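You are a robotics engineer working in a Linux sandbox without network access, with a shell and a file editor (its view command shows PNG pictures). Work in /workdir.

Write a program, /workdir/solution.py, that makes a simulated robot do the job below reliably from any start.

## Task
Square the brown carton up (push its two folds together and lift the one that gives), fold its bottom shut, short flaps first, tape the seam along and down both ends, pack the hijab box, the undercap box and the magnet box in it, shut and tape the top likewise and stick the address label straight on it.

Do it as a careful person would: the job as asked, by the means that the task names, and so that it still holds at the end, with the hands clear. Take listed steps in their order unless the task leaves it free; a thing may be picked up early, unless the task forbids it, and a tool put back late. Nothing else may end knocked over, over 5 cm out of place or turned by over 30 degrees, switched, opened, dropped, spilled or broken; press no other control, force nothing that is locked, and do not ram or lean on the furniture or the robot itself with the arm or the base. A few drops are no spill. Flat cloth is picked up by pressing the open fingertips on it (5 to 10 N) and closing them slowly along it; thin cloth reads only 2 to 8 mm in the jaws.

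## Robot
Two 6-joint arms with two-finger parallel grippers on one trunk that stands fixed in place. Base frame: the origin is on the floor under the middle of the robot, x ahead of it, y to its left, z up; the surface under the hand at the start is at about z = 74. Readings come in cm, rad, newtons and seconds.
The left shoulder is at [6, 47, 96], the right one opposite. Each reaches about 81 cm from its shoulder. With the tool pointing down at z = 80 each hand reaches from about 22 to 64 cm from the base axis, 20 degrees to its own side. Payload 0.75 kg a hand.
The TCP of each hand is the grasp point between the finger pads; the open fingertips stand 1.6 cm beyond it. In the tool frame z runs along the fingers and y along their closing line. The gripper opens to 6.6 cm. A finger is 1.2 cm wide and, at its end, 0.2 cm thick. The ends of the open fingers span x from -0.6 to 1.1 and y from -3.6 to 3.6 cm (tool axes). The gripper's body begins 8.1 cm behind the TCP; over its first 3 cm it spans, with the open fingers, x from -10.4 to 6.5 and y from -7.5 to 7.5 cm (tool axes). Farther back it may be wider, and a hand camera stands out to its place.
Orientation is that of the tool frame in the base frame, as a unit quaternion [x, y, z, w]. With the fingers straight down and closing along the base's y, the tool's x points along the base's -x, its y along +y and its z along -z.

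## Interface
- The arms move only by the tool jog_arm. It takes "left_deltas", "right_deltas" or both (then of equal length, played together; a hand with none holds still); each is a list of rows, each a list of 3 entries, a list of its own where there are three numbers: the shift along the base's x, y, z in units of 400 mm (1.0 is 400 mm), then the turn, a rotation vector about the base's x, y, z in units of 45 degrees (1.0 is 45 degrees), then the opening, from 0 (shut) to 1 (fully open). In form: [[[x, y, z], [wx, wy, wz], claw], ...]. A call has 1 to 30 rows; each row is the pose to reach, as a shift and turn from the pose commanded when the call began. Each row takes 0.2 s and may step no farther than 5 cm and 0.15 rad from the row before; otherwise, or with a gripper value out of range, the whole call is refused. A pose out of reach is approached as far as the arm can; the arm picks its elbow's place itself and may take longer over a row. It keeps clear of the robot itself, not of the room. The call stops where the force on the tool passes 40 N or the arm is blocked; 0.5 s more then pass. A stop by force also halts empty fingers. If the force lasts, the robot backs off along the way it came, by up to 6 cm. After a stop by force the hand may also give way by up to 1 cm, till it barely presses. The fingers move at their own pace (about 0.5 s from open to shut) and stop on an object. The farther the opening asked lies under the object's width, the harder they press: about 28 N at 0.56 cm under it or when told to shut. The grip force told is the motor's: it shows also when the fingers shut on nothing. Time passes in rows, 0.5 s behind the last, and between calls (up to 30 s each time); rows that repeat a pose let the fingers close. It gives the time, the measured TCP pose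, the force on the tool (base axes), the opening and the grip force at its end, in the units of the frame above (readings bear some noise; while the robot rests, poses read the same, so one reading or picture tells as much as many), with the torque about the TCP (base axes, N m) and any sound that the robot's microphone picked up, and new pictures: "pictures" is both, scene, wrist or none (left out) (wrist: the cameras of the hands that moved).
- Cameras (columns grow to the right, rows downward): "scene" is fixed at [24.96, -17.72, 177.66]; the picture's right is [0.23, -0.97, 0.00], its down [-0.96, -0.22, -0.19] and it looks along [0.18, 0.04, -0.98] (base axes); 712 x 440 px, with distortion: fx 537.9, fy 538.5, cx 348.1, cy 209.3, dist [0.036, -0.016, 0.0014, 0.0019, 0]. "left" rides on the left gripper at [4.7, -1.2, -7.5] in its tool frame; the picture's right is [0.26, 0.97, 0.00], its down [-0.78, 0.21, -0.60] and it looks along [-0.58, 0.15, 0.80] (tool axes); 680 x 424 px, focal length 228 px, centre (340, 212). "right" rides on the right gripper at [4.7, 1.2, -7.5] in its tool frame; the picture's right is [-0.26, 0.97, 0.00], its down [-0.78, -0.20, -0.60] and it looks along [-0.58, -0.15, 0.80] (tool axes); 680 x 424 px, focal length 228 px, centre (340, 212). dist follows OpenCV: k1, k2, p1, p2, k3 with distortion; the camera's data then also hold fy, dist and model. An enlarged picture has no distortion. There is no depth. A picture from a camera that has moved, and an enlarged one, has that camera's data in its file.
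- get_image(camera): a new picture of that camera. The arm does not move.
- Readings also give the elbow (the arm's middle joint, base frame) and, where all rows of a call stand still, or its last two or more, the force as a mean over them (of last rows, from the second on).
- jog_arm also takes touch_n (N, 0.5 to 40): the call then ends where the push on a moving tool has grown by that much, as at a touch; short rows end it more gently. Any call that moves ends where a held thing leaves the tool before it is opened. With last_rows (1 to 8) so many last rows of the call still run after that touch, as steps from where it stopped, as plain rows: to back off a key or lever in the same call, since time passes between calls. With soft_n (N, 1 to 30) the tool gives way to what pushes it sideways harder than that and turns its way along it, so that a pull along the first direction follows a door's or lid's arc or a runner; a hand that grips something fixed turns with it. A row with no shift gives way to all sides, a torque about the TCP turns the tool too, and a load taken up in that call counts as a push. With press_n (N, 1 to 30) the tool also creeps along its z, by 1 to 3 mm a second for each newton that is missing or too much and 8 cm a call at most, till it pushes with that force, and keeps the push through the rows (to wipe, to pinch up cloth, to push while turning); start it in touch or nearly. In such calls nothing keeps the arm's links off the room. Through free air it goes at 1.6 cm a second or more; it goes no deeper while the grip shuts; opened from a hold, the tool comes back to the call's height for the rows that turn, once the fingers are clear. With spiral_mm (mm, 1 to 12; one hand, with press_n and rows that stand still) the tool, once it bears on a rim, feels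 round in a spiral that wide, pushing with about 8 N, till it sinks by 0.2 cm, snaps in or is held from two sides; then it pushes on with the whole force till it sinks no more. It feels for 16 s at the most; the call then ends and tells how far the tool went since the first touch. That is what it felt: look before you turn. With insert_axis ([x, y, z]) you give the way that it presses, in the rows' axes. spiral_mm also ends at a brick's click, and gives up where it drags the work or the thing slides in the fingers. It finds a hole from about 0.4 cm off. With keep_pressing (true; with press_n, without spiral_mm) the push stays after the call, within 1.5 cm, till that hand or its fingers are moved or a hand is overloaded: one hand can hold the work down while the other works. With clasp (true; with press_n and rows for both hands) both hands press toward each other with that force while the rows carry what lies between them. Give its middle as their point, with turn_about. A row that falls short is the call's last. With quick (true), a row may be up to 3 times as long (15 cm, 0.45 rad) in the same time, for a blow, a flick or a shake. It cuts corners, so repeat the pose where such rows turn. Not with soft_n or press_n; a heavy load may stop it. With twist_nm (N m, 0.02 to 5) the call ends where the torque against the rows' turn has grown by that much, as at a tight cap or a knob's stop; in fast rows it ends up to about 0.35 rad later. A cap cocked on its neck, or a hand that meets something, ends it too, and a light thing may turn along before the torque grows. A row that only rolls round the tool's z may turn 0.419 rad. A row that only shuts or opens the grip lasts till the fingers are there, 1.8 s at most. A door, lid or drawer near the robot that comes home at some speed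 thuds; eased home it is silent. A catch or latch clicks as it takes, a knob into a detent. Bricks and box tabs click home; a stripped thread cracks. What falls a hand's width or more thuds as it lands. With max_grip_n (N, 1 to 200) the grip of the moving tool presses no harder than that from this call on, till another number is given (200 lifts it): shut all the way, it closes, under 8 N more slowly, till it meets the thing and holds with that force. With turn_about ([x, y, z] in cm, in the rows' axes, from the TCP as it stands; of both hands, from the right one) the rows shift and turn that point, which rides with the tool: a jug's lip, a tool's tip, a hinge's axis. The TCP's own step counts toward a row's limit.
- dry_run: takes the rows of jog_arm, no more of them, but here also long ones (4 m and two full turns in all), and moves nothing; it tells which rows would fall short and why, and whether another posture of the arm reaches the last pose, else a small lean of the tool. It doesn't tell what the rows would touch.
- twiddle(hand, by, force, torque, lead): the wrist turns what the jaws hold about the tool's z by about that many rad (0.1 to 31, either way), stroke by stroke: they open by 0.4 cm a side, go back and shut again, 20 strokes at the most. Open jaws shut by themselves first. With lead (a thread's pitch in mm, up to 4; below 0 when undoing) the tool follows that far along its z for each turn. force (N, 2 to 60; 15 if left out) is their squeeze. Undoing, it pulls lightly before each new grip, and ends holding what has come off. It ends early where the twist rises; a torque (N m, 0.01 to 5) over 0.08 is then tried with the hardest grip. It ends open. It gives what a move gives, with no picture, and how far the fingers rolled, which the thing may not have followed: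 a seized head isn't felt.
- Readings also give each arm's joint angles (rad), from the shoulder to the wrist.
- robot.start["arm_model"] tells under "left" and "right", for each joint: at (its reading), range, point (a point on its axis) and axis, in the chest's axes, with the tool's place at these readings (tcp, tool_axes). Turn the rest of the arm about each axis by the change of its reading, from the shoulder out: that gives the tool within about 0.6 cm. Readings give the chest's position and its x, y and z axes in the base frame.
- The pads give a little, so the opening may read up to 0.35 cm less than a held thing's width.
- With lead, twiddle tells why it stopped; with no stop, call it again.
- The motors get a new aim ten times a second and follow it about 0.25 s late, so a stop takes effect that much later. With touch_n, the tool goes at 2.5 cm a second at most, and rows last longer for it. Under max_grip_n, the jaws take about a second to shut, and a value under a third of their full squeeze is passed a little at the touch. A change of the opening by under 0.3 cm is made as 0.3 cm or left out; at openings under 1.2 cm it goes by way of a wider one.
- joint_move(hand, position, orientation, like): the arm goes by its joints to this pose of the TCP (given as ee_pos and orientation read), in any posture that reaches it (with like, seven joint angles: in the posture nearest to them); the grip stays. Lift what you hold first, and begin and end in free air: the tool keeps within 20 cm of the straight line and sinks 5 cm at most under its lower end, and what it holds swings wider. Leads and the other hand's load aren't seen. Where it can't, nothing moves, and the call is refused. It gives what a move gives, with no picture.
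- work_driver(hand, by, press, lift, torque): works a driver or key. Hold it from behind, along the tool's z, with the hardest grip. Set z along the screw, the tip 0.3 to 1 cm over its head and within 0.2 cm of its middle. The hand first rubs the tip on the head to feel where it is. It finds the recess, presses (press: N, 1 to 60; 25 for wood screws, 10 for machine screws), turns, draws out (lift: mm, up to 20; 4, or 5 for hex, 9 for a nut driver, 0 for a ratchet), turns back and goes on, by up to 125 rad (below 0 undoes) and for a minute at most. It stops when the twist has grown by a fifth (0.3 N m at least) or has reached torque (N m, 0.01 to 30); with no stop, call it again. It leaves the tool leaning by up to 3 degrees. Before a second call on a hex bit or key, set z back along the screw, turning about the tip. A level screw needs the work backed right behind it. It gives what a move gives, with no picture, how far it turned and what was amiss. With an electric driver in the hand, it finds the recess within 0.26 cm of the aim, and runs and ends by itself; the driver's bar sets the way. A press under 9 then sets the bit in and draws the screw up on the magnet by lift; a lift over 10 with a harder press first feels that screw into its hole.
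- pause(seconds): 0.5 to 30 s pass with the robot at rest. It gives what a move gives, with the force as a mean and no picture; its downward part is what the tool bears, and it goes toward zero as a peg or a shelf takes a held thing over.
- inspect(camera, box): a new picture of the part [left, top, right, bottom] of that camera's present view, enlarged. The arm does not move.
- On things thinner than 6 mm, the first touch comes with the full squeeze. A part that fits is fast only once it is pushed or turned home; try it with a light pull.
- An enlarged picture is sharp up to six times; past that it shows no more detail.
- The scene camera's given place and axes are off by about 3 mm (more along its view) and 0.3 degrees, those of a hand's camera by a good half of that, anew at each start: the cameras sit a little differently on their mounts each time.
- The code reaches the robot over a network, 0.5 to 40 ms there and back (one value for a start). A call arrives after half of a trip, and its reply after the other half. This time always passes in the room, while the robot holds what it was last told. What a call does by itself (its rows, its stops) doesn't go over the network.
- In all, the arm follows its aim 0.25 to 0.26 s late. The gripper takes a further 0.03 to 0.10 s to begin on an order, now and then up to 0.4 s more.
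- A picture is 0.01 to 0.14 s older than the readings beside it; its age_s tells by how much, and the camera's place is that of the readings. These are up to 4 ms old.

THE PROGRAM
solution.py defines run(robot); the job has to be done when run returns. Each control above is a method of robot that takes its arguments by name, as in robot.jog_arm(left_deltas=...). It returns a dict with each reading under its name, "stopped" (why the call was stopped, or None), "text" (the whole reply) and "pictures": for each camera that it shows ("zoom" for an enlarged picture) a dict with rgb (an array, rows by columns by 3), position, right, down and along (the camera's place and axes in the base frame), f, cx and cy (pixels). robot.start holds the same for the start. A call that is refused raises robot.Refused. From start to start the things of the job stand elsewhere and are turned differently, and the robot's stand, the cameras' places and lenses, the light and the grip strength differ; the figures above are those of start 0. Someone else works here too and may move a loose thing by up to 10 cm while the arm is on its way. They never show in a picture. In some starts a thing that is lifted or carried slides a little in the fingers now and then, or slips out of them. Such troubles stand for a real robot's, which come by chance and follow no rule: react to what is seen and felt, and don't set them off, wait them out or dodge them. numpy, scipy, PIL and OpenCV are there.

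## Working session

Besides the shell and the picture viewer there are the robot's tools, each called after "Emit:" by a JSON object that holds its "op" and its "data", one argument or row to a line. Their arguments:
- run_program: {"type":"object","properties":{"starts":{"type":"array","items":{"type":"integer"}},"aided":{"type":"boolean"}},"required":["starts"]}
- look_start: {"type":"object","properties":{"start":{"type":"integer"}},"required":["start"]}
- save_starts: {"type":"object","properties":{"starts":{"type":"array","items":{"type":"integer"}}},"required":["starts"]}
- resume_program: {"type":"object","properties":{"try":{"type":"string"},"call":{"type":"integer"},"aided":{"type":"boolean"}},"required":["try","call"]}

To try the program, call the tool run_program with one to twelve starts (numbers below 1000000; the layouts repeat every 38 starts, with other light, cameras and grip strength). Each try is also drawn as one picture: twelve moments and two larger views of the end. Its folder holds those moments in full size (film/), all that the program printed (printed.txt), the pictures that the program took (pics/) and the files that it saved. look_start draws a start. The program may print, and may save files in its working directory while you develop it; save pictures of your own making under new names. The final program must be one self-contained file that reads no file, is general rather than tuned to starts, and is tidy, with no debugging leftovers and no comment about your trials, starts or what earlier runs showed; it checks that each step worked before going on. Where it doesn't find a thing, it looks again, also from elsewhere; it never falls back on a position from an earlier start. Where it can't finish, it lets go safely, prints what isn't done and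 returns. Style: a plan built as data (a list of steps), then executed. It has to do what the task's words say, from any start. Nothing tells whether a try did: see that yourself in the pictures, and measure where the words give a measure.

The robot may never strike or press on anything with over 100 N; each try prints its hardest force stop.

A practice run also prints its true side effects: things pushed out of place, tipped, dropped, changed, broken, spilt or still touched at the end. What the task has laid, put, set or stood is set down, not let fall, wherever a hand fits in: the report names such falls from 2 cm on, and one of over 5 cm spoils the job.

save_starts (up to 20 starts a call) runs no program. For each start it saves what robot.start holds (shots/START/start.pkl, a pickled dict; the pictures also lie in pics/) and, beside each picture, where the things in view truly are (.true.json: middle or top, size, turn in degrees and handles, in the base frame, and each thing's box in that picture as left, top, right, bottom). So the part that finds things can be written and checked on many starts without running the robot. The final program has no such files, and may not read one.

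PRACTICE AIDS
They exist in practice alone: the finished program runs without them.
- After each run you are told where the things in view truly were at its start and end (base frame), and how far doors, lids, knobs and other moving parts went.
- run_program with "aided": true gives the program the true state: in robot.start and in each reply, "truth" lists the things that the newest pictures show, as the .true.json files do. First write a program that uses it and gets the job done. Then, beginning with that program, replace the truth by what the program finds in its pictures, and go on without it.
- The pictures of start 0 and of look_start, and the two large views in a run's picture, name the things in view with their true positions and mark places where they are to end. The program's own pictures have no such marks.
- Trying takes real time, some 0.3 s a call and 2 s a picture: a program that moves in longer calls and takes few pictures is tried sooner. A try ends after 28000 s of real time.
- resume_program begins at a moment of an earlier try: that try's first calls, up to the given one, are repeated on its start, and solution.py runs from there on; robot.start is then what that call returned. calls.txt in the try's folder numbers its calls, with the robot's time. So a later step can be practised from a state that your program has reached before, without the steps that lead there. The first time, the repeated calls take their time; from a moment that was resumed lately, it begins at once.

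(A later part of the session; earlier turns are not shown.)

```bash
cd /workdir; cat src/40_job.py src/90_plan.py
```

```text
# --------------------------------------------------------------------------------------------
# Looking around
# --------------------------------------------------------------------------------------------

WORK_AREA = grid((30, 62), (-58, 32), TABLE + 3, 4).reshape(-1, 3)


def shadow(hand, pose, eye, points):
    """The share of the points that an arm at this pose hides from the eye."""
    _, _, joints = chain(hand, postures(hand, pose)[0])
    parts = [(a + (b - a) * share, 5.5) for a, b in ((joints[1], joints[2]), (joints[2], joints[3]))
             for share in (0.25, 0.5, 0.75, 1)]
    parts += [(pose.p - back * pose.R[:, 2], radius) for back, radius in ((2, 5), (10, 10))]
    rays = (points - eye) / np.linalg.norm(points - eye, axis=1, keepdims=True)
    return np.any([np.linalg.norm(np.cross(rays, centre - eye), axis=1) < radius
                   for centre, radius in parts], axis=0).mean()


def rest_pose(hand, eye, points):
    """A high pose near the shoulder from which the arm hides the least of the points."""
    def pose(swing):
        way = heading(MIRROR[hand] * swing)
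        return tip_at(SHOULDER[hand] + 25 * way + 9 * Z, lean(way, 0))

    return pose(min((25, 10, -10, -35, -60, -85, 55, 85), key=lambda swing:
                    shadow(hand, pose(swing), eye, points) + abs(swing - 25) / 5000))


def camera_pose(hand, eye, target, top):
    """The pose that puts a hand's camera at eye, looking at target, its fingers toward top."""
    side = MIRROR[hand]
    right, along = unit((-0.26 * side, 0.97, 0)), unit((-0.58, -0.15 * side, 0.8))
    sight = unit(target - eye)
    across = unit(np.cross(top, sight))
    R = (np.column_stack([across, np.cross(sight, across), sight])
         @ np.array([right, np.cross(along, right), along]))
    R = matrix(rotvec(R))
    return Pose(eye - R @ (4.7, 1.2 * side, -7.5), R)


def fingertip_offset(view, pose):
    """How far the tip of the shut fingers is seen from where the readings put it, or None."""
    tip, (x, _, z) = pose.p + TIP * pose.R[:, 2], pose.R.T
    sight = unit(tip - view.eye)
    ahead = unit(z - (z @ sight) * sight)
    aside = np.cross(sight, ahead)
    patch = grid((-4.5, 3), (-3.5, 3.5), 0, 0.05)
    grey = np.maximum(view.robot(), view.likeness(GREY))
    grey = view.sample(grey, tip + patch[..., :1] * ahead + patch[..., 1:2] * aside) > 0.5
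    labels, _ = ndimage.label(ndimage.binary_opening(grey, np.ones((5, 5))))
    finger = patch[np.isin(labels, labels[0][labels[0] > 0])]
    if not len(finger) or finger[:, 0].max() > 2.5:
        return None
    end = finger[:, 0].max()
    last = finger[finger[:, 0] > end - 1.0]
    if np.ptp(last[:, 1]) > 2.6:
        return None
    return (end + 0.3 - 0.6 * abs(x @ ahead)) * ahead + last[:, 1].mean() * aside


class Job:
    """The robot, and what it knows about the things on the table."""

    def __init__(self, robot):
        self.robot, self.room = robot, Room()
        self.body = Body(robot, self.room)
        self.left, self.right = self.body.arms
        self.camera_error = (ZERO, ZERO)
        self.scene = View(robot.start['pictures']['scene'])
        self.carton = self.gun = self.label = self.rim = self.flaps = None
        self.squaring = self.standing = self.flipping = self.held = self.gun_hold = self.gun_home = None
        self.boxes = {}

    def look(self):
        self.scene = View(self.robot.get_image(camera='scene')['pictures']['scene'], *self.camera_error)
        return self.scene

    def zoom(self, point, radius):
        """An enlarged scene picture round a point."""
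        size = self.scene.size
        half = np.minimum(radius * self.scene.scale(point) * size / size[1], size / 2)
        middle = np.clip(self.scene.project(point), half, size - half)
        box = np.r_[middle - half, middle + half].round().astype(int).tolist()
        picture = self.robot.inspect(camera='scene', box=box)['pictures']['zoom']
        return View(picture, *self.camera_error, self.scene.balance)

    def wrist_view(self, arm):
        picture = self.robot.get_image(camera=arm.hand)['pictures'][arm.hand]
        twist, eye = arm.pose.R @ arm.reported.R.T, vec(*picture['position'])
        return View(picture, arm.pose.p + twist @ (eye - arm.reported.p) - eye, rotvec(twist))

    def seen_hold(self, arm, hold, faces, colour, reach, swing):
        """The TCP's pose in the axes of a held thing that may have slid between the fingers, or None."""
        upended = turn(X, 90)
        view = self.wrist_view(arm).seen_from(arm.pose.p, arm.pose.R @ hold.R.T @ upended)
        slid, score = Edges(view, colour).fit([(face - hold.p) @ upended for face in faces],
                                              Place(0, 0, 0), reach, swing)
        back = upended @ slid.axes.T @ upended.T
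        return Pose(hold.p + upended @ slid.local(TABLE * Z), back @ hold.R) if score > 0.25 else None

    def stand_clear(self, points=WORK_AREA, arms=None):
        """Takes the arms out of the scene camera's sight of the points."""
        rests = {arm: rest_pose(arm.hand, self.scene.eye, points) for arm in arms or self.body.arms}
        rests = {arm: pose for arm, pose in rests.items() if norm(pose.p - arm.goal.p) > 0.5}
        if rests:
            self.body.travel([rests])

    def views(self, point, radius, wide=False):
        """Ever new views of a part of the table: from the scene camera, then from a hand."""
        self.stand_clear(point + grid((-radius, radius), (-radius, radius), 0, 3).reshape(-1, 3))
        if not wide:
            yield self.zoom(point, 1.2 * radius)
        yield self.look()
        arm = self.left if point[1] > -3 else self.right
        for swing in (0, 50, -50):
            way = heading(bearing(point - SHOULDER[arm.hand]) + swing)
            poses = [camera_pose(arm.hand, point - back * way + 27 * Z, point + 6 * way, Z)
                     for back in (6, 12, 18, 24)]
            poses = [pose._replace(grip=1) for pose in poses
                     if best_posture(arm.hand, [pose])[1] > 0
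                     and self.room.clearance(outer_points(pose._replace(grip=1))) > 3]
            if poses and not len(arm.extent):
                self.body.reach(arm, poses[0])
                self.body.go(arm, Pose())
                yield self.wrist_view(arm)

    def find(self, name, finder, point, radius, wide=False):
        for view in self.views(point, radius, wide):
            found = finder(view)
            if found:
                return found
        raise Trouble(f'the {name} is not to be seen')


class Calibration:
    """A Kalman filter for the offsets of the arms' joints and the error of the scene camera."""

    JOINTS = {'left': slice(0, 6), 'right': slice(6, 12)}
    SHIFT, TWIST = slice(12, 15), slice(15, 18)

    def __init__(self):
        self.state = np.zeros(18)
        joints = np.radians([2, 1.5, 2, 4.5, 3, 2])
        self.spread = np.diag(np.r_[joints, joints, [0.35] * 3, [0.005] * 3] ** 2)
        # With the fingers straight down, the readings place the tool well.
        for hand, out in itertools.product(self.JOINTS, (25, 50)):
            q = postures(hand, Pose(SHOULDER[hand] + vec(out, 0, -18), lean(X, 0)))[0]
            rows = np.zeros((3, 18))
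            rows[:, self.JOINTS[hand]] = jacobian(hand, q)[:3]
            self.update(rows / 0.35, np.zeros(3))

    def rows(self, hand, q, eye):
        """How the fingertip's place in the picture depends on the state, in units of its noise."""
        pose = chain(hand, q)[0]
        sight = pose.p + TIP * pose.R[:, 2] - eye
        rows = np.zeros((3, 18))
        rows[:, self.JOINTS[hand]] = jacobian(hand, q, TIP * Z)[:3]
        rows[:, self.SHIFT], rows[:, self.TWIST] = -np.eye(3), np.cross(sight, np.eye(3)).T
        return (np.eye(3) - np.outer(unit(sight), unit(sight))) @ rows / 0.15

    def surprise(self, rows):
        return rows @ self.spread @ rows.T + np.eye(len(rows))

    def update(self, rows, error):
        """Takes in a measurement, unless it is too far from what was expected."""
        weight = np.linalg.inv(self.surprise(rows))
        if error @ weight @ error > 25:
            return False
        gain = self.spread @ rows.T @ weight
        self.state, self.spread = self.state + gain @ error, self.spread - gain @ rows @ self.spread
        return True


def showing_poses(job, arm):
    """Poses that show the shut fingers to the scene camera against plain wood."""
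    scene, wood, options = job.scene, job.scene.likeness(WOOD), []
    around = grid((-3, 3), (-3, 3), 0, 0.4).reshape(-1, 3)
    for x, y, up, swing, tilt in itertools.product((34, 41, 48), range(-35, 26, 6), (15, 25),
                                                   (-55, -25, 0, 25, 55), (45, 68)):
        tip = vec(x, y, TABLE + up)
        pose = tip_at(tip, lean(heading(bearing(tip - SHOULDER[arm.hand]) + swing), tilt), 0)
        q = postures(arm.hand, pose)[0]
        if (slack(arm.hand, pose) > 5 and abs(unit(tip - scene.eye) @ pose.R[:, 2]) < 0.5
                and q[WRIST_BEND] > 0.3 and best_posture(arm.hand, [pose])[1] > 0.1
                and outer_points(pose)[:, 0].max() < 56
                and scene.sample(wood, tip + around).min() > 0.5):
            options.append((pose, q))
    return options


def calibrate(job):
    """Shows the fingertips to the scene camera to learn how far the readings are off."""
    calibration = Calibration()
    for arm in job.body.arms:
        job.stand_clear()
        options, sightings = showing_poses(job, arm), 0
        for _ in range(min(9, len(options))):
            gains = [np.linalg.det(calibration.surprise(calibration.rows(arm.hand, q, job.scene.eye)))
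                     for _, q in options]
            pose, _ = options.pop(int(np.argmax(gains)))
            job.body.reach(arm, pose)
            job.body.go(arm, Pose())
            view = job.zoom(pose.p, 8)
            offset = fingertip_offset(view, arm.pose)
            if offset is not None:
                sightings += calibration.update(calibration.rows(arm.hand, arm.joints, view.eye),
                                                offset / 0.15)
            for each in job.body.arms:
                each.offsets = calibration.state[calibration.JOINTS[each.hand]]
            job.camera_error = calibration.state[calibration.SHIFT], calibration.state[calibration.TWIST]
            if sightings == 5:
                break
        if sightings < 2:
            raise Trouble(f'the scene camera does not show the {arm.hand} fingertips')


def find_flat_carton(job):
    guess = job.carton or Place(43, -16, -100)
    job.carton = job.find('flat carton', lambda view: fit_flat_carton(view, guess, 18, 50),
                          vec(43, -20, TABLE), 22, wide=True)
    job.room.blocks['carton'] = Block(job.carton.shifted(WIDTH / 2), LENGTH + WIDTH, 2 * TUBE, 1.3)


def note_box(job, box, place):
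    job.boxes[box] = place
    job.room.blocks[box.name] = Block(place, *box.size)


def find_box(job, box):
    if box in job.boxes:
        point, radius = job.boxes[box].at(), 16
    else:
        point, radius = vec(45, 15, TABLE), 22
    note_box(job, box, job.find(box.name, lambda view: spot_box(view, box), point, radius, wide=True))


def find_boxes(job):
    for box in job.boxes:
        find_box(job, box)


def find_gun(job):
    guess = job.gun or Place(50, -50, 5)
    job.gun = job.find('tape gun', lambda view: fit_gun(view, guess, 16, 32) or spot_gun(view),
                       guess.at(), 18, wide=True)
    note_gun(job)


def note_gun(job):
    job.room.blocks['gun'] = Block(job.gun.shifted(6.5, -0.5), 19, 12.5, 5.8)
    job.room.blocks['gun handle'] = Block(job.gun.shifted(-8.8, -1.8), 13.5, 3.2, 4.2)


def find_label(job):
    point = job.label.at() if job.label else vec(60, 18, TABLE)
    job.label = job.find('address label', spot_label, point + FEEDER_HEIGHT * Z, 16, wide=True)
    job.room.blocks['feeder'] = Block(job.label.shifted(2.6), 12, 12, FEEDER_HEIGHT)
    job.room.blocks['label'] = Block(job.label, *LABEL_SIZE, FEEDER_HEIGHT)


def chart_table(job):
    """Finds the table's near edge, and what else stands on it."""
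    job.stand_clear()
    view, room = job.look(), job.room
    room.blocks = {name: block for name, block in room.blocks.items() if name not in Room.UNSEEN}
    cells = room.cells()
    wood = view.sample(view.likeness(WOOD), cells) > 0.5
    lanes = wood[:, (cells[0, :, 1] > -50) & (cells[0, :, 1] < 25)]
    step = ndimage.correlate1d(lanes.mean(axis=1), [-1, -1, -1, 1, 1, 1])[:50]
    room.edge = float(cells[np.argmax(step), 0, 0])
    known = np.any([hidden(block.place.local(cells), block.place.local(view.eye),
                           cuboid((block.length + 2.5, block.width + 2.5, block.height + 0.5)))
                    for block in room.blocks.values()], axis=0)
    seen = (view.sample(view.robot(), cells, outside=1.0) < 0.3) & (cells[..., 0] > room.edge + 1)
    bare = view.sample(view.likeness(BARE_TABLE), cells) > 0.5
    clutter = ndimage.binary_closing(~bare, iterations=2) & seen & ~known
    clutter = ndimage.binary_opening(ndimage.binary_fill_holes(clutter), np.ones((3, 3)))
    clutter &= (cells[..., 1] > job.gun.y - 4) | (cells[..., 0] > job.gun.x + 20)
    free = ndimage.binary_closing(bare | known, iterations=1) & (cells[..., 0] > room.edge) & ~clutter
    sheets = ndimage.binary_closing(view.sample(view.likeness(WHITE), cells) > 0.5, iterations=3)
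    room.chart(clutter, ndimage.binary_opening(sheets & clutter, iterations=6), free)


def survey(job):
    job.stand_clear()
    job.look()
    calibrate(job)
    find_flat_carton(job)
    find_gun(job)
    find_label(job)
    for box in BOXES:
        find_box(job, box)
    chart_table(job)
    job.squaring = squaring_place(job)
# --------------------------------------------------------------------------------------------
# The plan
# --------------------------------------------------------------------------------------------

Step = namedtuple('Step', 'what action tries', defaults=(4,))

PLAN = [
    Step('find the things', survey, 2),
    Step('move the boxes out of the way', make_room, 6),
    Step('square the carton up', square_up),
    Step('stand the carton bottom up', stand_bottom_up),
    Step('fold the short bottom flaps', fold_short_flaps),
    Step('fold the long bottom flaps', fold_long_flaps),
    Step('tape the bottom', tape_seam),
    Step('see that the tape gun is back', tidy_gun_away, 2),
    Step('see that the boxes are out of the way', keep_room),
    Step('turn the carton over', turn_over),
    Step('spread the long top flaps', spread_long_flaps),
    *(Step(f'pack the {box.name}', partial(pack, box=box)) for box in BOXES),
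    Step('fold the short top flaps', fold_short_flaps),
    Step('fold the long top flaps', fold_long_flaps),
    Step('tape the top', tape_seam),
    Step('see that the tape gun is back', tidy_gun_away, 2),
    Step('stick the label on', label_carton),
    Step('see that the label is straight', check_label, 2),
]


def back_off(job):
    """Takes the low hands off whatever they touch: back along the fingers, and then up."""
    low = {arm: arm.pose._replace(push=ZERO) for arm in job.body.arms if arm.place()[2] < TABLE + 27}
    if low:
        for up, speed in ((1.5, 1.5), (13.5, 2.5)):
            job.body.move([{arm: within_reach(arm.hand, moved(pose, up * Z - 3 * pose.R[:, 2]), 6)
                            for arm, pose in low.items()}], speed=speed, may_stop=True)


def put_things_down(job):
    """Puts the tape gun or a box that a hand still holds back where it was taken from."""
    if job.gun_hold and holds_gun(job):
        put_gun_back(job)
    job.right.empty()
    job.gun_hold = None
    if job.held not in (None, 'label'):
        if holds_box(job, job.held[0]):
            set_box_down(job, *job.held)
        else:
            let_go(job)
    if job.held is None:
        job.left.empty()


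def attempt(job, action):
    """Runs an action. Gives what went wrong, or None."""
    try:
        action(job)
    except (Trouble, job.robot.Refused) as trouble:
        return str(trouble)
    return None


def carry_out(job, step):
    for _ in range(step.tries):
        trouble = attempt(job, step.action)
        if trouble is None:
            return True
        print(f'Trying to {step.what}: {trouble}.')
        for remedy in (back_off, put_things_down):
            attempt(job, remedy)
    return False


def run(robot):
    job, undone = Job(robot), list(PLAN)
    while undone and carry_out(job, undone[0]):
        undone.pop(0)
    attempt(job, Job.stand_clear)
    print('Not done: ' + '; '.join(step.what for step in undone) + '.' if undone else 'All done.')
```

```bash
cd /workdir; cat src/50_carton.py
```

```text
# --------------------------------------------------------------------------------------------
# Making up the carton
# --------------------------------------------------------------------------------------------

SQUARE_ANGLES = range(60, 121, 3)
MOVABLE = ['carton'] + [box.name for box in BOXES]
FOLD_GRIP = 0.6
OUTER_FINGER, INNER_FINGER = (vec(0, side * FOLD_GRIP * OPENING / 2, TIP) for side in (-1, 1))


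def each_side(job, pose):
    """A waypoint for both hands: pose is given 1 for the left hand and -1 for the right."""
    return {job.left: pose(1), job.right: pose(-1)}


def lifted(waypoint, height):
    return {arm: moved(pose, height * Z) for arm, pose in waypoint.items()}


def note_carton(job, place, height):
    job.carton = place
    half = SIDE - FLAP * sin_cos(min(job.flaps.near, job.flaps.far, 0))[0] if job.rim else TUBE
    job.room.blocks['carton'] = Block(place, 2 * END, 2 * half, height)


def find_lying_carton(job):
    place, angle = job.find('squared carton', lambda view: fit_lying_carton(
        view, job.carton, 8, SQUARE_ANGLES), job.carton.at(up=8), 19)
    note_carton(job, place.shifted(WIDTH / 2 * sin_cos(angle)[1]), WIDTH + 0.5)
    return angle


def find_carton(job, expected=None):
    """Finds the standing carton and how its flaps stand."""
    def fit(view):
        fits = (fit_standing_carton(view, job.rim, job.carton, expected or job.flaps, reach) for reach in (11, 22))
        return next(filter(None, fits), None)

    place, job.flaps = job.find('carton', fit, job.carton.at(up=job.rim - 3), 18)
    note_carton(job, place, job.rim + FLAP * max(sin_cos(angle)[1] for angle in job.flaps[:4]))


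def confirm_carton(job):
    """Makes sure that nobody has moved the squared carton while the hands were on their way."""
    faces = standing_carton(job.rim, job.flaps) if job.rim else lying_carton(90)
    edges = Edges(job.look()).without_robot()
    seen, score = edges.fit(faces, job.carton, 10, 20)
    here = edges.fit(faces, job.carton, 0.8, 2)[1]
    log('   confirm', rnd(job.carton.local(seen.at())), round(seen.yaw - job.carton.yaw), round(score, 2), round(here, 2))
    if not seen.near(job.carton, 1.5, 4) and score > 1.15 * here:
        raise Trouble('the carton is no longer where it was')


def squaring_poses(job, place):
    """The left fingers as a stop at one fold, and the outer right finger behind the other."""
    lifter = lean(-place.u, 20, 90)
    behind = place.at(LENGTH / 2 + WIDTH + 1.2, -1)
    return {job.left: tip_at(place.at(-LENGTH / 2 - 1, -1), lean(place.u, 36, -90), 0),
            job.right: Pose(behind - lifter @ OUTER_FINGER, lifter, FOLD_GRIP)}


# Where both hands hold the carton's ends: how high and how far across, how far they are rolled
# about its length, and how far each is tilted about the line through its fingertips.
# The fingertips bear the carton's weight only at tilts up to about 15 degrees.
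Hold = namedtuple('Hold', 'up across roll tilts')
LYING_HOLD, STOOD_UP_HOLD = Hold(10.2, -2, 0, (10, 10)), Hold(TUBE + 2, 2.5, 90, (8, -8))
FLIP_HOLD, FLIPPED_HOLD = Hold(11, 0, 188, (-11, -11)), Hold(6.85, 0, 8, (11, 11))
SHIFTING_HOLD = Hold(14.5, 0, 90, (13, -13))


def clasp(job, place, hold, gap=0.0, squeeze=0.0):
    """Both hands with their fingertips on the carton's ends."""
    def pose(side):
        way = side * place.u
        R = turn(-place.u, hold.roll) @ lean(way, 90 - hold.tilts[side < 0])
        return tip_at(place.at(0, hold.across, hold.up) - (END + 0.05 + gap) * way, R, 0.6, squeeze * way)

    return each_side(job, pose)


def cradle(job, place, gap=0.0, squeeze=0.0):
    """Both hands with their open fingers astride two opposite corners of the upright carton."""
    def pose(side):
        way, corner = side * unit(place.u - place.n), place.at(-side * END, side * SIDE, 7)
        return tip_at(corner + (1.9 - gap) * way, lean(way, 50), 0.7, squeeze * unit(place.at(up=7) - corner))

    return each_side(job, pose)


def flat_points(place):
    along = (-LENGTH / 2, LENGTH / 2 + WIDTH)
    return place.world(grid(along, (-TUBE, TUBE), 1, 1.5).reshape(-1, 3))


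def hands_points(waypoints):
    return np.vstack([outer_points(pose) for waypoint in waypoints for pose in waypoint.values()])


def squaring_points(job, place):
    """The low points that the carton and the hands take up while it is squared and picked up."""
    hands = [squaring_poses(job, place)] + [clasp(job, place, LYING_HOLD, gap) for gap in (0, 2)]
    leaning = np.vstack([grid((-LENGTH / 2 - up,) * 2, (-TUBE, TUBE), up, 1.5)[0] for up in range(9)])
    return np.vstack([flat_points(place), hands_points(hands), place.world(leaning)])


def squaring_place(job):
    places = [Place(max(40.0, job.room.edge + 9), y, -90) for y in range(-17, -5)]
    return max(places, key=lambda place: (
        min(2.0, job.room.clearance(squaring_points(job, place), MOVABLE)),
        -abs(place.y - min(job.carton.y, -13))))


def floor_points(place):
    return place.world(grid((-END - 1.5, END + 1.5), (-SIDE - 1.5, SIDE + 1.5), 1, 1.5).reshape(-1, 3))


def bottom_up_place(upright):
    """The place for work on the bottom that goes with a place for work on the upright carton."""
    return Place(upright.x, min(upright.y, -6), -52)


def working_place(job):
    return job.standing if job.rim == UPRIGHT else bottom_up_place(job.standing)


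def standing_points(job, place):
    """The low points that the standing carton takes up, and the hands that shift it."""
    return np.vstack([floor_points(place), floor_points(bottom_up_place(place)),
                      floor_points(taping_place(job)),
                      hands_points([cradle(job, place, 2)])])


def flipping_points(job, place):
    """The low points that the carton and the hands take up while it is turned over."""
    hands = [clasp(job, place, hold, gap) for hold in (FLIP_HOLD, FLIPPED_HOLD) for gap in (0, 2)]
    return np.vstack([floor_points(place), hands_points(hands)])


def roomiest(job, places, points, enough):
    """Those of the places whose points keep that clear of the fixed things, or come nearest to it."""
    room = [min(enough, job.room.clearance(points(job, place), MOVABLE)) for place in places]
    return [place for place, clearance in zip(places, room) if clearance > max(room) - 0.3]


def standing_places(job):
    """Places where both arms can work on the upright carton, the best first."""
    return roomiest(job, [Place(max(x, job.room.edge + 7), y, yaw)
                          for x, y, yaw in ((37, -4, -49), (37, -6, -50), (36, -8, -51))], standing_points, 0)


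def flipping_places(job):
    """Places where both arms can turn the carton over and then shift it, the best first."""
    places = [Place(max(x, job.room.edge + 8), y, -73)
              for x, y in ((41, -10), (39, -13), (37, -16), (42, -7), (42, -4))]
    return roomiest(job, [place for place in places if slack('left', cradle(job, place)[job.left]) > 4],
                    flipping_points, 1.5)


# Where the left and the right fingertips may bear on the flat carton to slide it, the best first.
SLIDING_POINTS = [((-6, -3.5), (17, 3)), ((-3, -7), (15, 6)), ((2, -9), (13, 9))]


def sliding_poses(job, points, place, up=1.1, push=0):
    """The hands with their fingertips on those points of the flat carton that are not None."""
    leans = lean(heading(-80), 36, -90), lean(heading(75), 15)
    return {arm: tip_at(place.at(*point, up), R, 0, -push * Z)
            for arm, point, R in zip(job.body.arms, points, leans) if point}


def next_slide(job, start, goal):
    """Where the hands bear for a slide, and its end. The right hand alone brings it within reach."""
    def usable(points, place):
        left, right = sliding_poses(job, points, place).values()
        return (slack('left', left) > 5.5 and job.room.clearance(outer_points(left), MOVABLE) > 1
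                and min(left.p[0], right.p[0]) > max(job.room.edge + 4, 30))

    towards = unit(goal.at() - start.at() + 4 * Y)
    for distance in np.arange(0, 20.0):
        place = Place(*(start.at() + distance * towards)[:2], start.yaw)
        points = next((pair for pair in SLIDING_POINTS if usable(pair, place) and usable(pair, goal)), None)
        if points and not distance:
            return points, goal
        if points:
            return (None, (WIDTH / 2, 0)), Place(*(place.at() + 2 * towards)[:2], start.yaw)
    return SLIDING_POINTS[0], goal


def aimed_off(aim, goal, reached):
    """Where to aim next for a goal, after aiming like this has brought a thing that far."""
    return Place(*(aim + np.clip(np.subtract(goal, reached), (-1, -1, -5), (1, 1, 5))))


def slide_flat_carton(job):
    """Slides the flat carton under the fingertips to where both hands can work on it."""
    body, goal, aim = job.body, job.squaring, job.squaring
    find_flat_carton(job)
    for _ in range(7):
        start = job.carton
        if start.near(goal, 1.5, 5):
            return
        points, end = next_slide(job, start, aim)
        hands = partial(sliding_poses, job, points)
        body.travel([hands(start, 5), hands(end)])
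        body.settle(*hands(start))
        seen = fit_flat_carton(job.look(), start, 2, 5)
        stayed = seen and seen.near(start, 1.2, 3)
        if stayed:
            body.move([hands(start), hands(start, push=6)], speed=1)
            body.move([hands(start.toward(end, share), push=6) for share in np.linspace(0.2, 1, 5)],
                      speed=1, spin=0.05)
            body.move([hands(end), hands(end, 8)], speed=2)
        find_flat_carton(job)
        if stayed and end is aim:
            aim = aimed_off(aim, goal, job.carton)
    if not job.carton.near(goal, 2.5, 7):
        raise Trouble('the flat carton does not slide into place')


def on_arc(hinge, u, angle, radius=WIDTH):
    sin, cos = sin_cos(angle)
    return hinge + radius * (cos * u + sin * Z)


def raise_fold(job, finger_height):
    """Pushes the two folds together and lifts the right one until the carton is square.

    Gives the hinge that the fold turns about, or None if the carton stayed flat.
    """
    body, left, right, u = job.body, job.left, job.right, job.carton.u
    down = squaring_poses(job, job.carton)
    body.travel([lifted(down, 7), down])
    body.move([lifted(down, 1.5)])
    body.settle(left, right)
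    seen = fit_flat_carton(job.look(), job.carton, 2, 5)
    if not seen or not seen.near(job.carton, 0.7, 2.5):
        body.move([lifted(down, 8)])
        return None
    right.point = OUTER_FINGER
    body.move([lifted(down, 0.9)], speed=0.6)
    body.touch_down(body.arms, 1.75, 0.25)
    body.move([{left: Pose(left.pose.p - 0.3 * Z), right: Pose(right.pose.p + finger_height * Z)}],
              speed=0.7)
    for _ in range(3):
        body.shift(right, -0.65 * u)
        body.level(right)
    body.shift(right, -1.8 * u, speed=0.7)
    hinge = right.place() - WIDTH * u - 0.52 * Z

    def arc(angle, inward, ahead=0.5):
        return right.at(on_arc(hinge, u, angle, WIDTH - inward) - ahead * u, down[right].R)

    body.go(right, arc(14, 1.8, 0), arc(14, 0, 4), speed=0.6)
    body.go(right, arc(25, 2.8), arc(40, 2.2), arc(55, 1.6), speed=1.2)
    seen = fit_lying_carton(job.zoom(job.carton.at(4, 0, 6), 22), job.carton, 2, range(2, 80, 4))
    if seen and seen[1] > 30:
        body.go(right, arc(65, 1.4), arc(75, 1.3), arc(86, 1.3), speed=1.2)
        return hinge
    body.go(right, arc(40, 1), arc(20, 0), arc(10, -1), arc(10, -3), speed=1.2)
    body.move([lifted(down, 8)], speed=2)
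    right.empty()
    return None


def bend_past_square(job, hinge):
    """Rolls the right hand out of the fold onto the top wall, and leans the carton over with it."""
    body, left, right, place = job.body, job.left, job.right, job.carton
    fold, stop, u = right.place(), left.goal.p, place.u
    angle = math.degrees(math.acos((fold - hinge) @ u / WIDTH))
    body.go(right, right.at(fold, turn(place.n, 6) @ lean(place.n, 0), push=-4 * u - 6 * Z), spin=0.06)
    right.point = INNER_FINGER
    hinge = fold - FOLD_GRIP * OPENING * u + 0.3 * Z - on_arc(ZERO, u, angle)

    def on_top(angle, down, ahead=0.0):
        return right.at(on_arc(hinge, u, angle), turn(place.n, -10) @ lean(place.n, 18),
                        push=-ahead * u - down * Z)

    body.go(right, on_top(angle, 12, 4), spin=0.06)
    body.go(left, Pose(stop - 2 * u + Z), Pose(stop - 14 * u + 14 * Z))
    body.go(right, on_top(92, 12, 4), on_top(102, 11, 2.5), on_top(112, 9.5, 1), on_top(123, 8),
            on_top(135, 7), speed=1.2)
    body.wait(30)
    body.go(right, on_top(122, 5), on_top(110, 3), on_top(98, 2), on_top(92, 0), speed=1.2)
    body.shift(right, 6 * Z, speed=2)
    right.empty()


def square_up(job):
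    for finger_height in (0.88, 0.8, 0.96, 0.88, 0.72, 1.04):
        slide_flat_carton(job)
        hinge = raise_fold(job, finger_height)
        if hinge is not None:
            break
    else:
        raise Trouble('the flat carton does not open')
    bend_past_square(job, hinge)
    note_carton(job, job.carton, WIDTH + 0.5)
    if abs(find_lying_carton(job) - 90) > 13:
        raise Trouble('the carton does not stay square')


def move_carton(job, stages, force):
    """Squeezes the carton between both hands and takes it through the stages.

    Each stage gives the hands' poses for a gap to the carton or a squeeze on it.
    """
    body, first, last = job.body, stages[0], stages[-1]
    spread = job.rim and min(job.flaps.near, job.flaps.far) < -15
    approach = [lifted(first(9), 12), first(9), first(2)] if spread else [lifted(first(4), 16), first(2)]
    retreat = [last(9), lifted(last(9), 12)] if spread else [lifted(last(3.5), 2), lifted(last(4.5), 16)]
    way = first(0, 1)[job.left].push
    body.travel(approach + [stage() for stage in stages])
    confirm_carton(job)
    body.move(approach[1:])
    body.settle(job.left, job.right)
    body.move([first()], speed=1)
    squeeze = force
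    for _ in range(4):
        body.move([first(0, squeeze)], speed=1)
        missing = force - (job.right.force() - job.left.force()) @ way / 2
        log('   squeeze', round(squeeze, 1), 'missing', round(missing, 1), 'F', rnd(job.left.force()), rnd(job.right.force()), 'lag', rnd([job.left.lag() @ way, -job.right.lag() @ way]), 'give', round(job.left.give(way), 2), round(job.right.give(way), 2))
        squeeze = float(np.clip(squeeze + 1.1 * missing, force - 4, force + 6))
        if abs(missing) < 1:
            break
    if abs(missing) > 3:
        body.move(approach[::-1], speed=2)
        raise Trouble('the hands do not get hold of the carton')
    body.move([stage(0, squeeze) for stage in stages[:-1]], speed=2)
    body.move([last(0, squeeze), last(), last(2)], speed=1)
    body.move(retreat, speed=3, may_stop=True)


def carry_carton(job, stages, force):
    """Carries the carton by its ends through places, each with its hold."""
    move_carton(job, [partial(clasp, job, *stage) for stage in stages], force)


def raised(hold, height):
    return hold._replace(up=hold.up + height)


def stand_bottom_up(job):
    """Lifts the squared carton by its ends and stands it on its open top flaps."""
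    job.rim = None
    find_lying_carton(job)
    start, goal = job.carton, working_place(job)
    over, high = goal._replace(yaw=start.yaw), raised(STOOD_UP_HOLD, 5.5)
    stages = [(start, LYING_HOLD), (start, LYING_HOLD._replace(up=high.up))]
    stages += [(over, Hold(high.up, 2.5 * roll / 45 - 2.5, roll, (10 - roll / 9,) * 2))
               for roll in range(0, 91, 10)]
    stages += [(over.toward(goal, share), high._replace(tilts=(8 * share, -8 * share)))
               for share in np.linspace(0.1, 1, 10)]
    carry_carton(job, stages + [(goal, raised(STOOD_UP_HOLD, up)) for up in (2, -0.2)], 5)
    job.rim, job.flaps = BOTTOM_UP, OPEN
    note_carton(job, goal, 2 * TUBE)
    find_carton(job)


def shift_carton(job, goal, distance=2.0, angle=3.5):
    """Brings the standing carton to a place, unless it is near enough."""
    aim = goal
    find_carton(job)
    for _ in range(3):
        if job.carton.near(goal, distance, angle):
            return
        way = [job.carton.toward(aim, share) for share in np.linspace(0, 1, 7)]
        if job.rim == UPRIGHT:
            move_carton(job, [partial(cradle, job, place) for place in way], 4)
        else:
            stages = [(place, raised(SHIFTING_HOLD, 1.5)) for place in way]
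            carry_carton(job, [(way[0], SHIFTING_HOLD), *stages, (aim, SHIFTING_HOLD)], 5)
        note_carton(job, aim, job.room.blocks['carton'].height)
        find_carton(job)
        aim = aimed_off(aim, goal, job.carton)
    if not job.carton.near(goal, distance + 1, angle + 3):
        raise Trouble('the carton does not come to its place')


def turn_over(job):
    """Lifts the carton by its ends and turns it from its top flaps onto its taped bottom."""
    job.rim, job.flaps, goal = BOTTOM_UP, SHUT, job.flipping
    shift_carton(job, goal)
    start = job.carton
    stages = [(start.toward(goal, share), Hold(18.5, 0, 188 - 180 * share, (-11 * sin_cos(180 * share)[1],) * 2))
              for share in np.linspace(0, 1, 19)]
    carry_carton(job, [(start, FLIP_HOLD)] + stages + [(goal, raised(FLIPPED_HOLD, up)) for up in (2, -0.4)], 7)
    job.rim, job.flaps = UPRIGHT, OPEN
    note_carton(job, goal, UPRIGHT + FLAP)
    find_carton(job)


def fold_short_flaps(job, angle=152):
    """Folds both short flaps in and pinches each against its wall, so that they stay down."""
    shift_carton(job, working_place(job), 3, 6)
    body, place, hinge = job.body, job.carton, job.rim - 0.35

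    def at(inward, up, push_in=0, push_down=0, grip=1.0):
        def pose(side):
            way = side * place.u
            return tip_at(place.at(0, 3, hinge + up) + (inward - END + 0.2) * way, lean(place.n, 20),
                          grip, push_in * way - push_down * Z)
        return each_side(job, pose)

    body.travel([at(-7, 10), at(1.4, -2.8)])
    confirm_carton(job)
    body.move([at(-7, 6)])
    body.settle(job.left, job.right)
    body.move([at(-4.5, 5.7), at(-3.4, 5.5, 2), at(-1, 4.5, 2, 2), at(1, 2.7, 1, 3),
               at(1.6, 0.5, 0, 3), at(1.4, -2.8, 0, 3)], speed=1.5)
    spans = {arm: min(OPENING, 0.55 + (TABLE + hinge + 0.4 - arm.place()[2])
                      * math.tan(math.radians(180 - angle))) for arm in body.arms}
    body.move([{arm: at(span / 2 - 0.2, -2.8, 0, 2, 1 + (span / OPENING - 1) * share)[arm]
                for arm, span in spans.items()} for share in (0.3, 0.6, 1)], hold=4, may_stop=True)
    body.wait(10)
    body.move([at(1.2, -2.8)], hold=2, may_stop=True)
    body.move([at(1.2, 2), at(-5, 11)], speed=2)
    find_carton(job, SHORT_FOLDED)
    if min(job.flaps.left, job.flaps.right) < 60:
        raise Trouble('the short flaps do not stay down')


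def on_long_flaps(job, angles, sense, gap=0.0, wide=0.0):
    """The shut fingers at the far flap (left hand) and the near one, and the ways in which they push.

    sense is 1 to fold the flaps in and -1 to spread them. wide takes the hands farther apart.
    """
    place = job.carton

    def pose(side):
        inward, (sin, cos) = -side * place.n, sin_cos(angles[int(side < 0)])
        along, way = sin * inward + cos * Z, sense * (cos * inward - sin * Z)
        swing, tilt, offset = (-30, 55 - 9 * max(sin, 0), 0.9 + 0.6 * sense) if side > 0 else (115, 35, 0)
        hinge = place.at(offset, 0, job.rim) - (SIDE - wide * min(sin, 0)) * inward
        tip = hinge + 5.6 * along - (gap + 0.15 + 0.45 * cos) * way
        return tip_at(tip, lean(heading(place.yaw + swing), tilt, -90 * side), 0, way)

    return each_side(job, pose)


def pushing(waypoint, forces):
    return {arm: pose._replace(push=forces.get(arm, 0) * pose.push) for arm, pose in waypoint.items()}


def bend_long_flaps(job, first, last, rest):
    """Turns both long flaps at once, pushing as hard as it takes to keep up with them.

    The angles are those of the far flap and the near one. The hands leave them at the angles rest.
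    Tells whether the flaps gave way.
    """
    body, sense, spans = job.body, np.sign(last - rest)[0], np.abs(last - first)

    def beside(angles, gap=0.0, wide=0.0):
        return pushing(on_long_flaps(job, angles, sense, gap, wide), {})

    entry = [lifted(beside(first, 3.5, 3), 6), beside(first, 3.5, 3), beside(first, 3.5)]
    body.travel(entry + [beside(first), beside(last)])
    confirm_carton(job)
    body.move(entry[1:])
    body.settle(job.left, job.right)
    body.move([beside(first, 0.3)], speed=1.5)
    forces = dict.fromkeys(body.arms, 4.5)
    for turned in np.linspace(12, spans.max(), 1 + int(spans.max() / 14)):
        waypoint = on_long_flaps(job, first + sense * np.minimum(turned, spans), sense)
        for _ in range(3):
            free = body.move([pushing(waypoint, forces)], speed=1.5, may_stop=True)
            lags = {arm: (pose.p - arm.pose.p) @ pose.push for arm, pose in waypoint.items()}
            for arm, pose in waypoint.items():
                more = np.clip(0.7 * lags[arm] / arm.give(pose.push), -2.5, 2.5)
                forces[arm] = float(np.clip(forces[arm] + more, 0, 10))
            if max(lags.values()) < 0.7 or not free:
                break
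        if sum(lags.values()) > 3 or not free:
            body.move(entry[::-1], speed=1.5)
            return False
    body.wait(10)
    leaving = [beside(angles) for angles in np.linspace(last, rest, 7)] + [lifted(beside(rest, 1), 6)]
    for arms in ([job.left], [job.right]) if sense > 0 else [body.arms]:
        body.move([{arm: waypoint[arm] for arm in arms} for waypoint in leaving], speed=1.5)
    return True


def fold_long_flaps(job):
    shift_carton(job, working_place(job), 3, 5)
    folded = bend_long_flaps(job, vec(job.flaps.far, job.flaps.near), vec(90, 90), vec(20, 20))
    find_carton(job, AJAR if folded else None)
    if not folded and max(job.flaps.near, job.flaps.far) < 15:
        fold_short_flaps(job)
    if not folded or min(job.flaps.near, job.flaps.far) < 30:
        raise Trouble('the long flaps do not fold down')


def spread_long_flaps(job):
    """Bends the long flaps outward, so that the hand that packs fits between them."""
    shift_carton(job, job.standing)
    bend_long_flaps(job, np.minimum((job.flaps.far, job.flaps.near), 0), vec(-66, -74), vec(-10, -10))
    find_carton(job, Flaps(-SPREAD, 0, -SPREAD, 0))
    if max(job.flaps.near, job.flaps.far) > -20:
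        raise Trouble('the long flaps do not stay spread')
```

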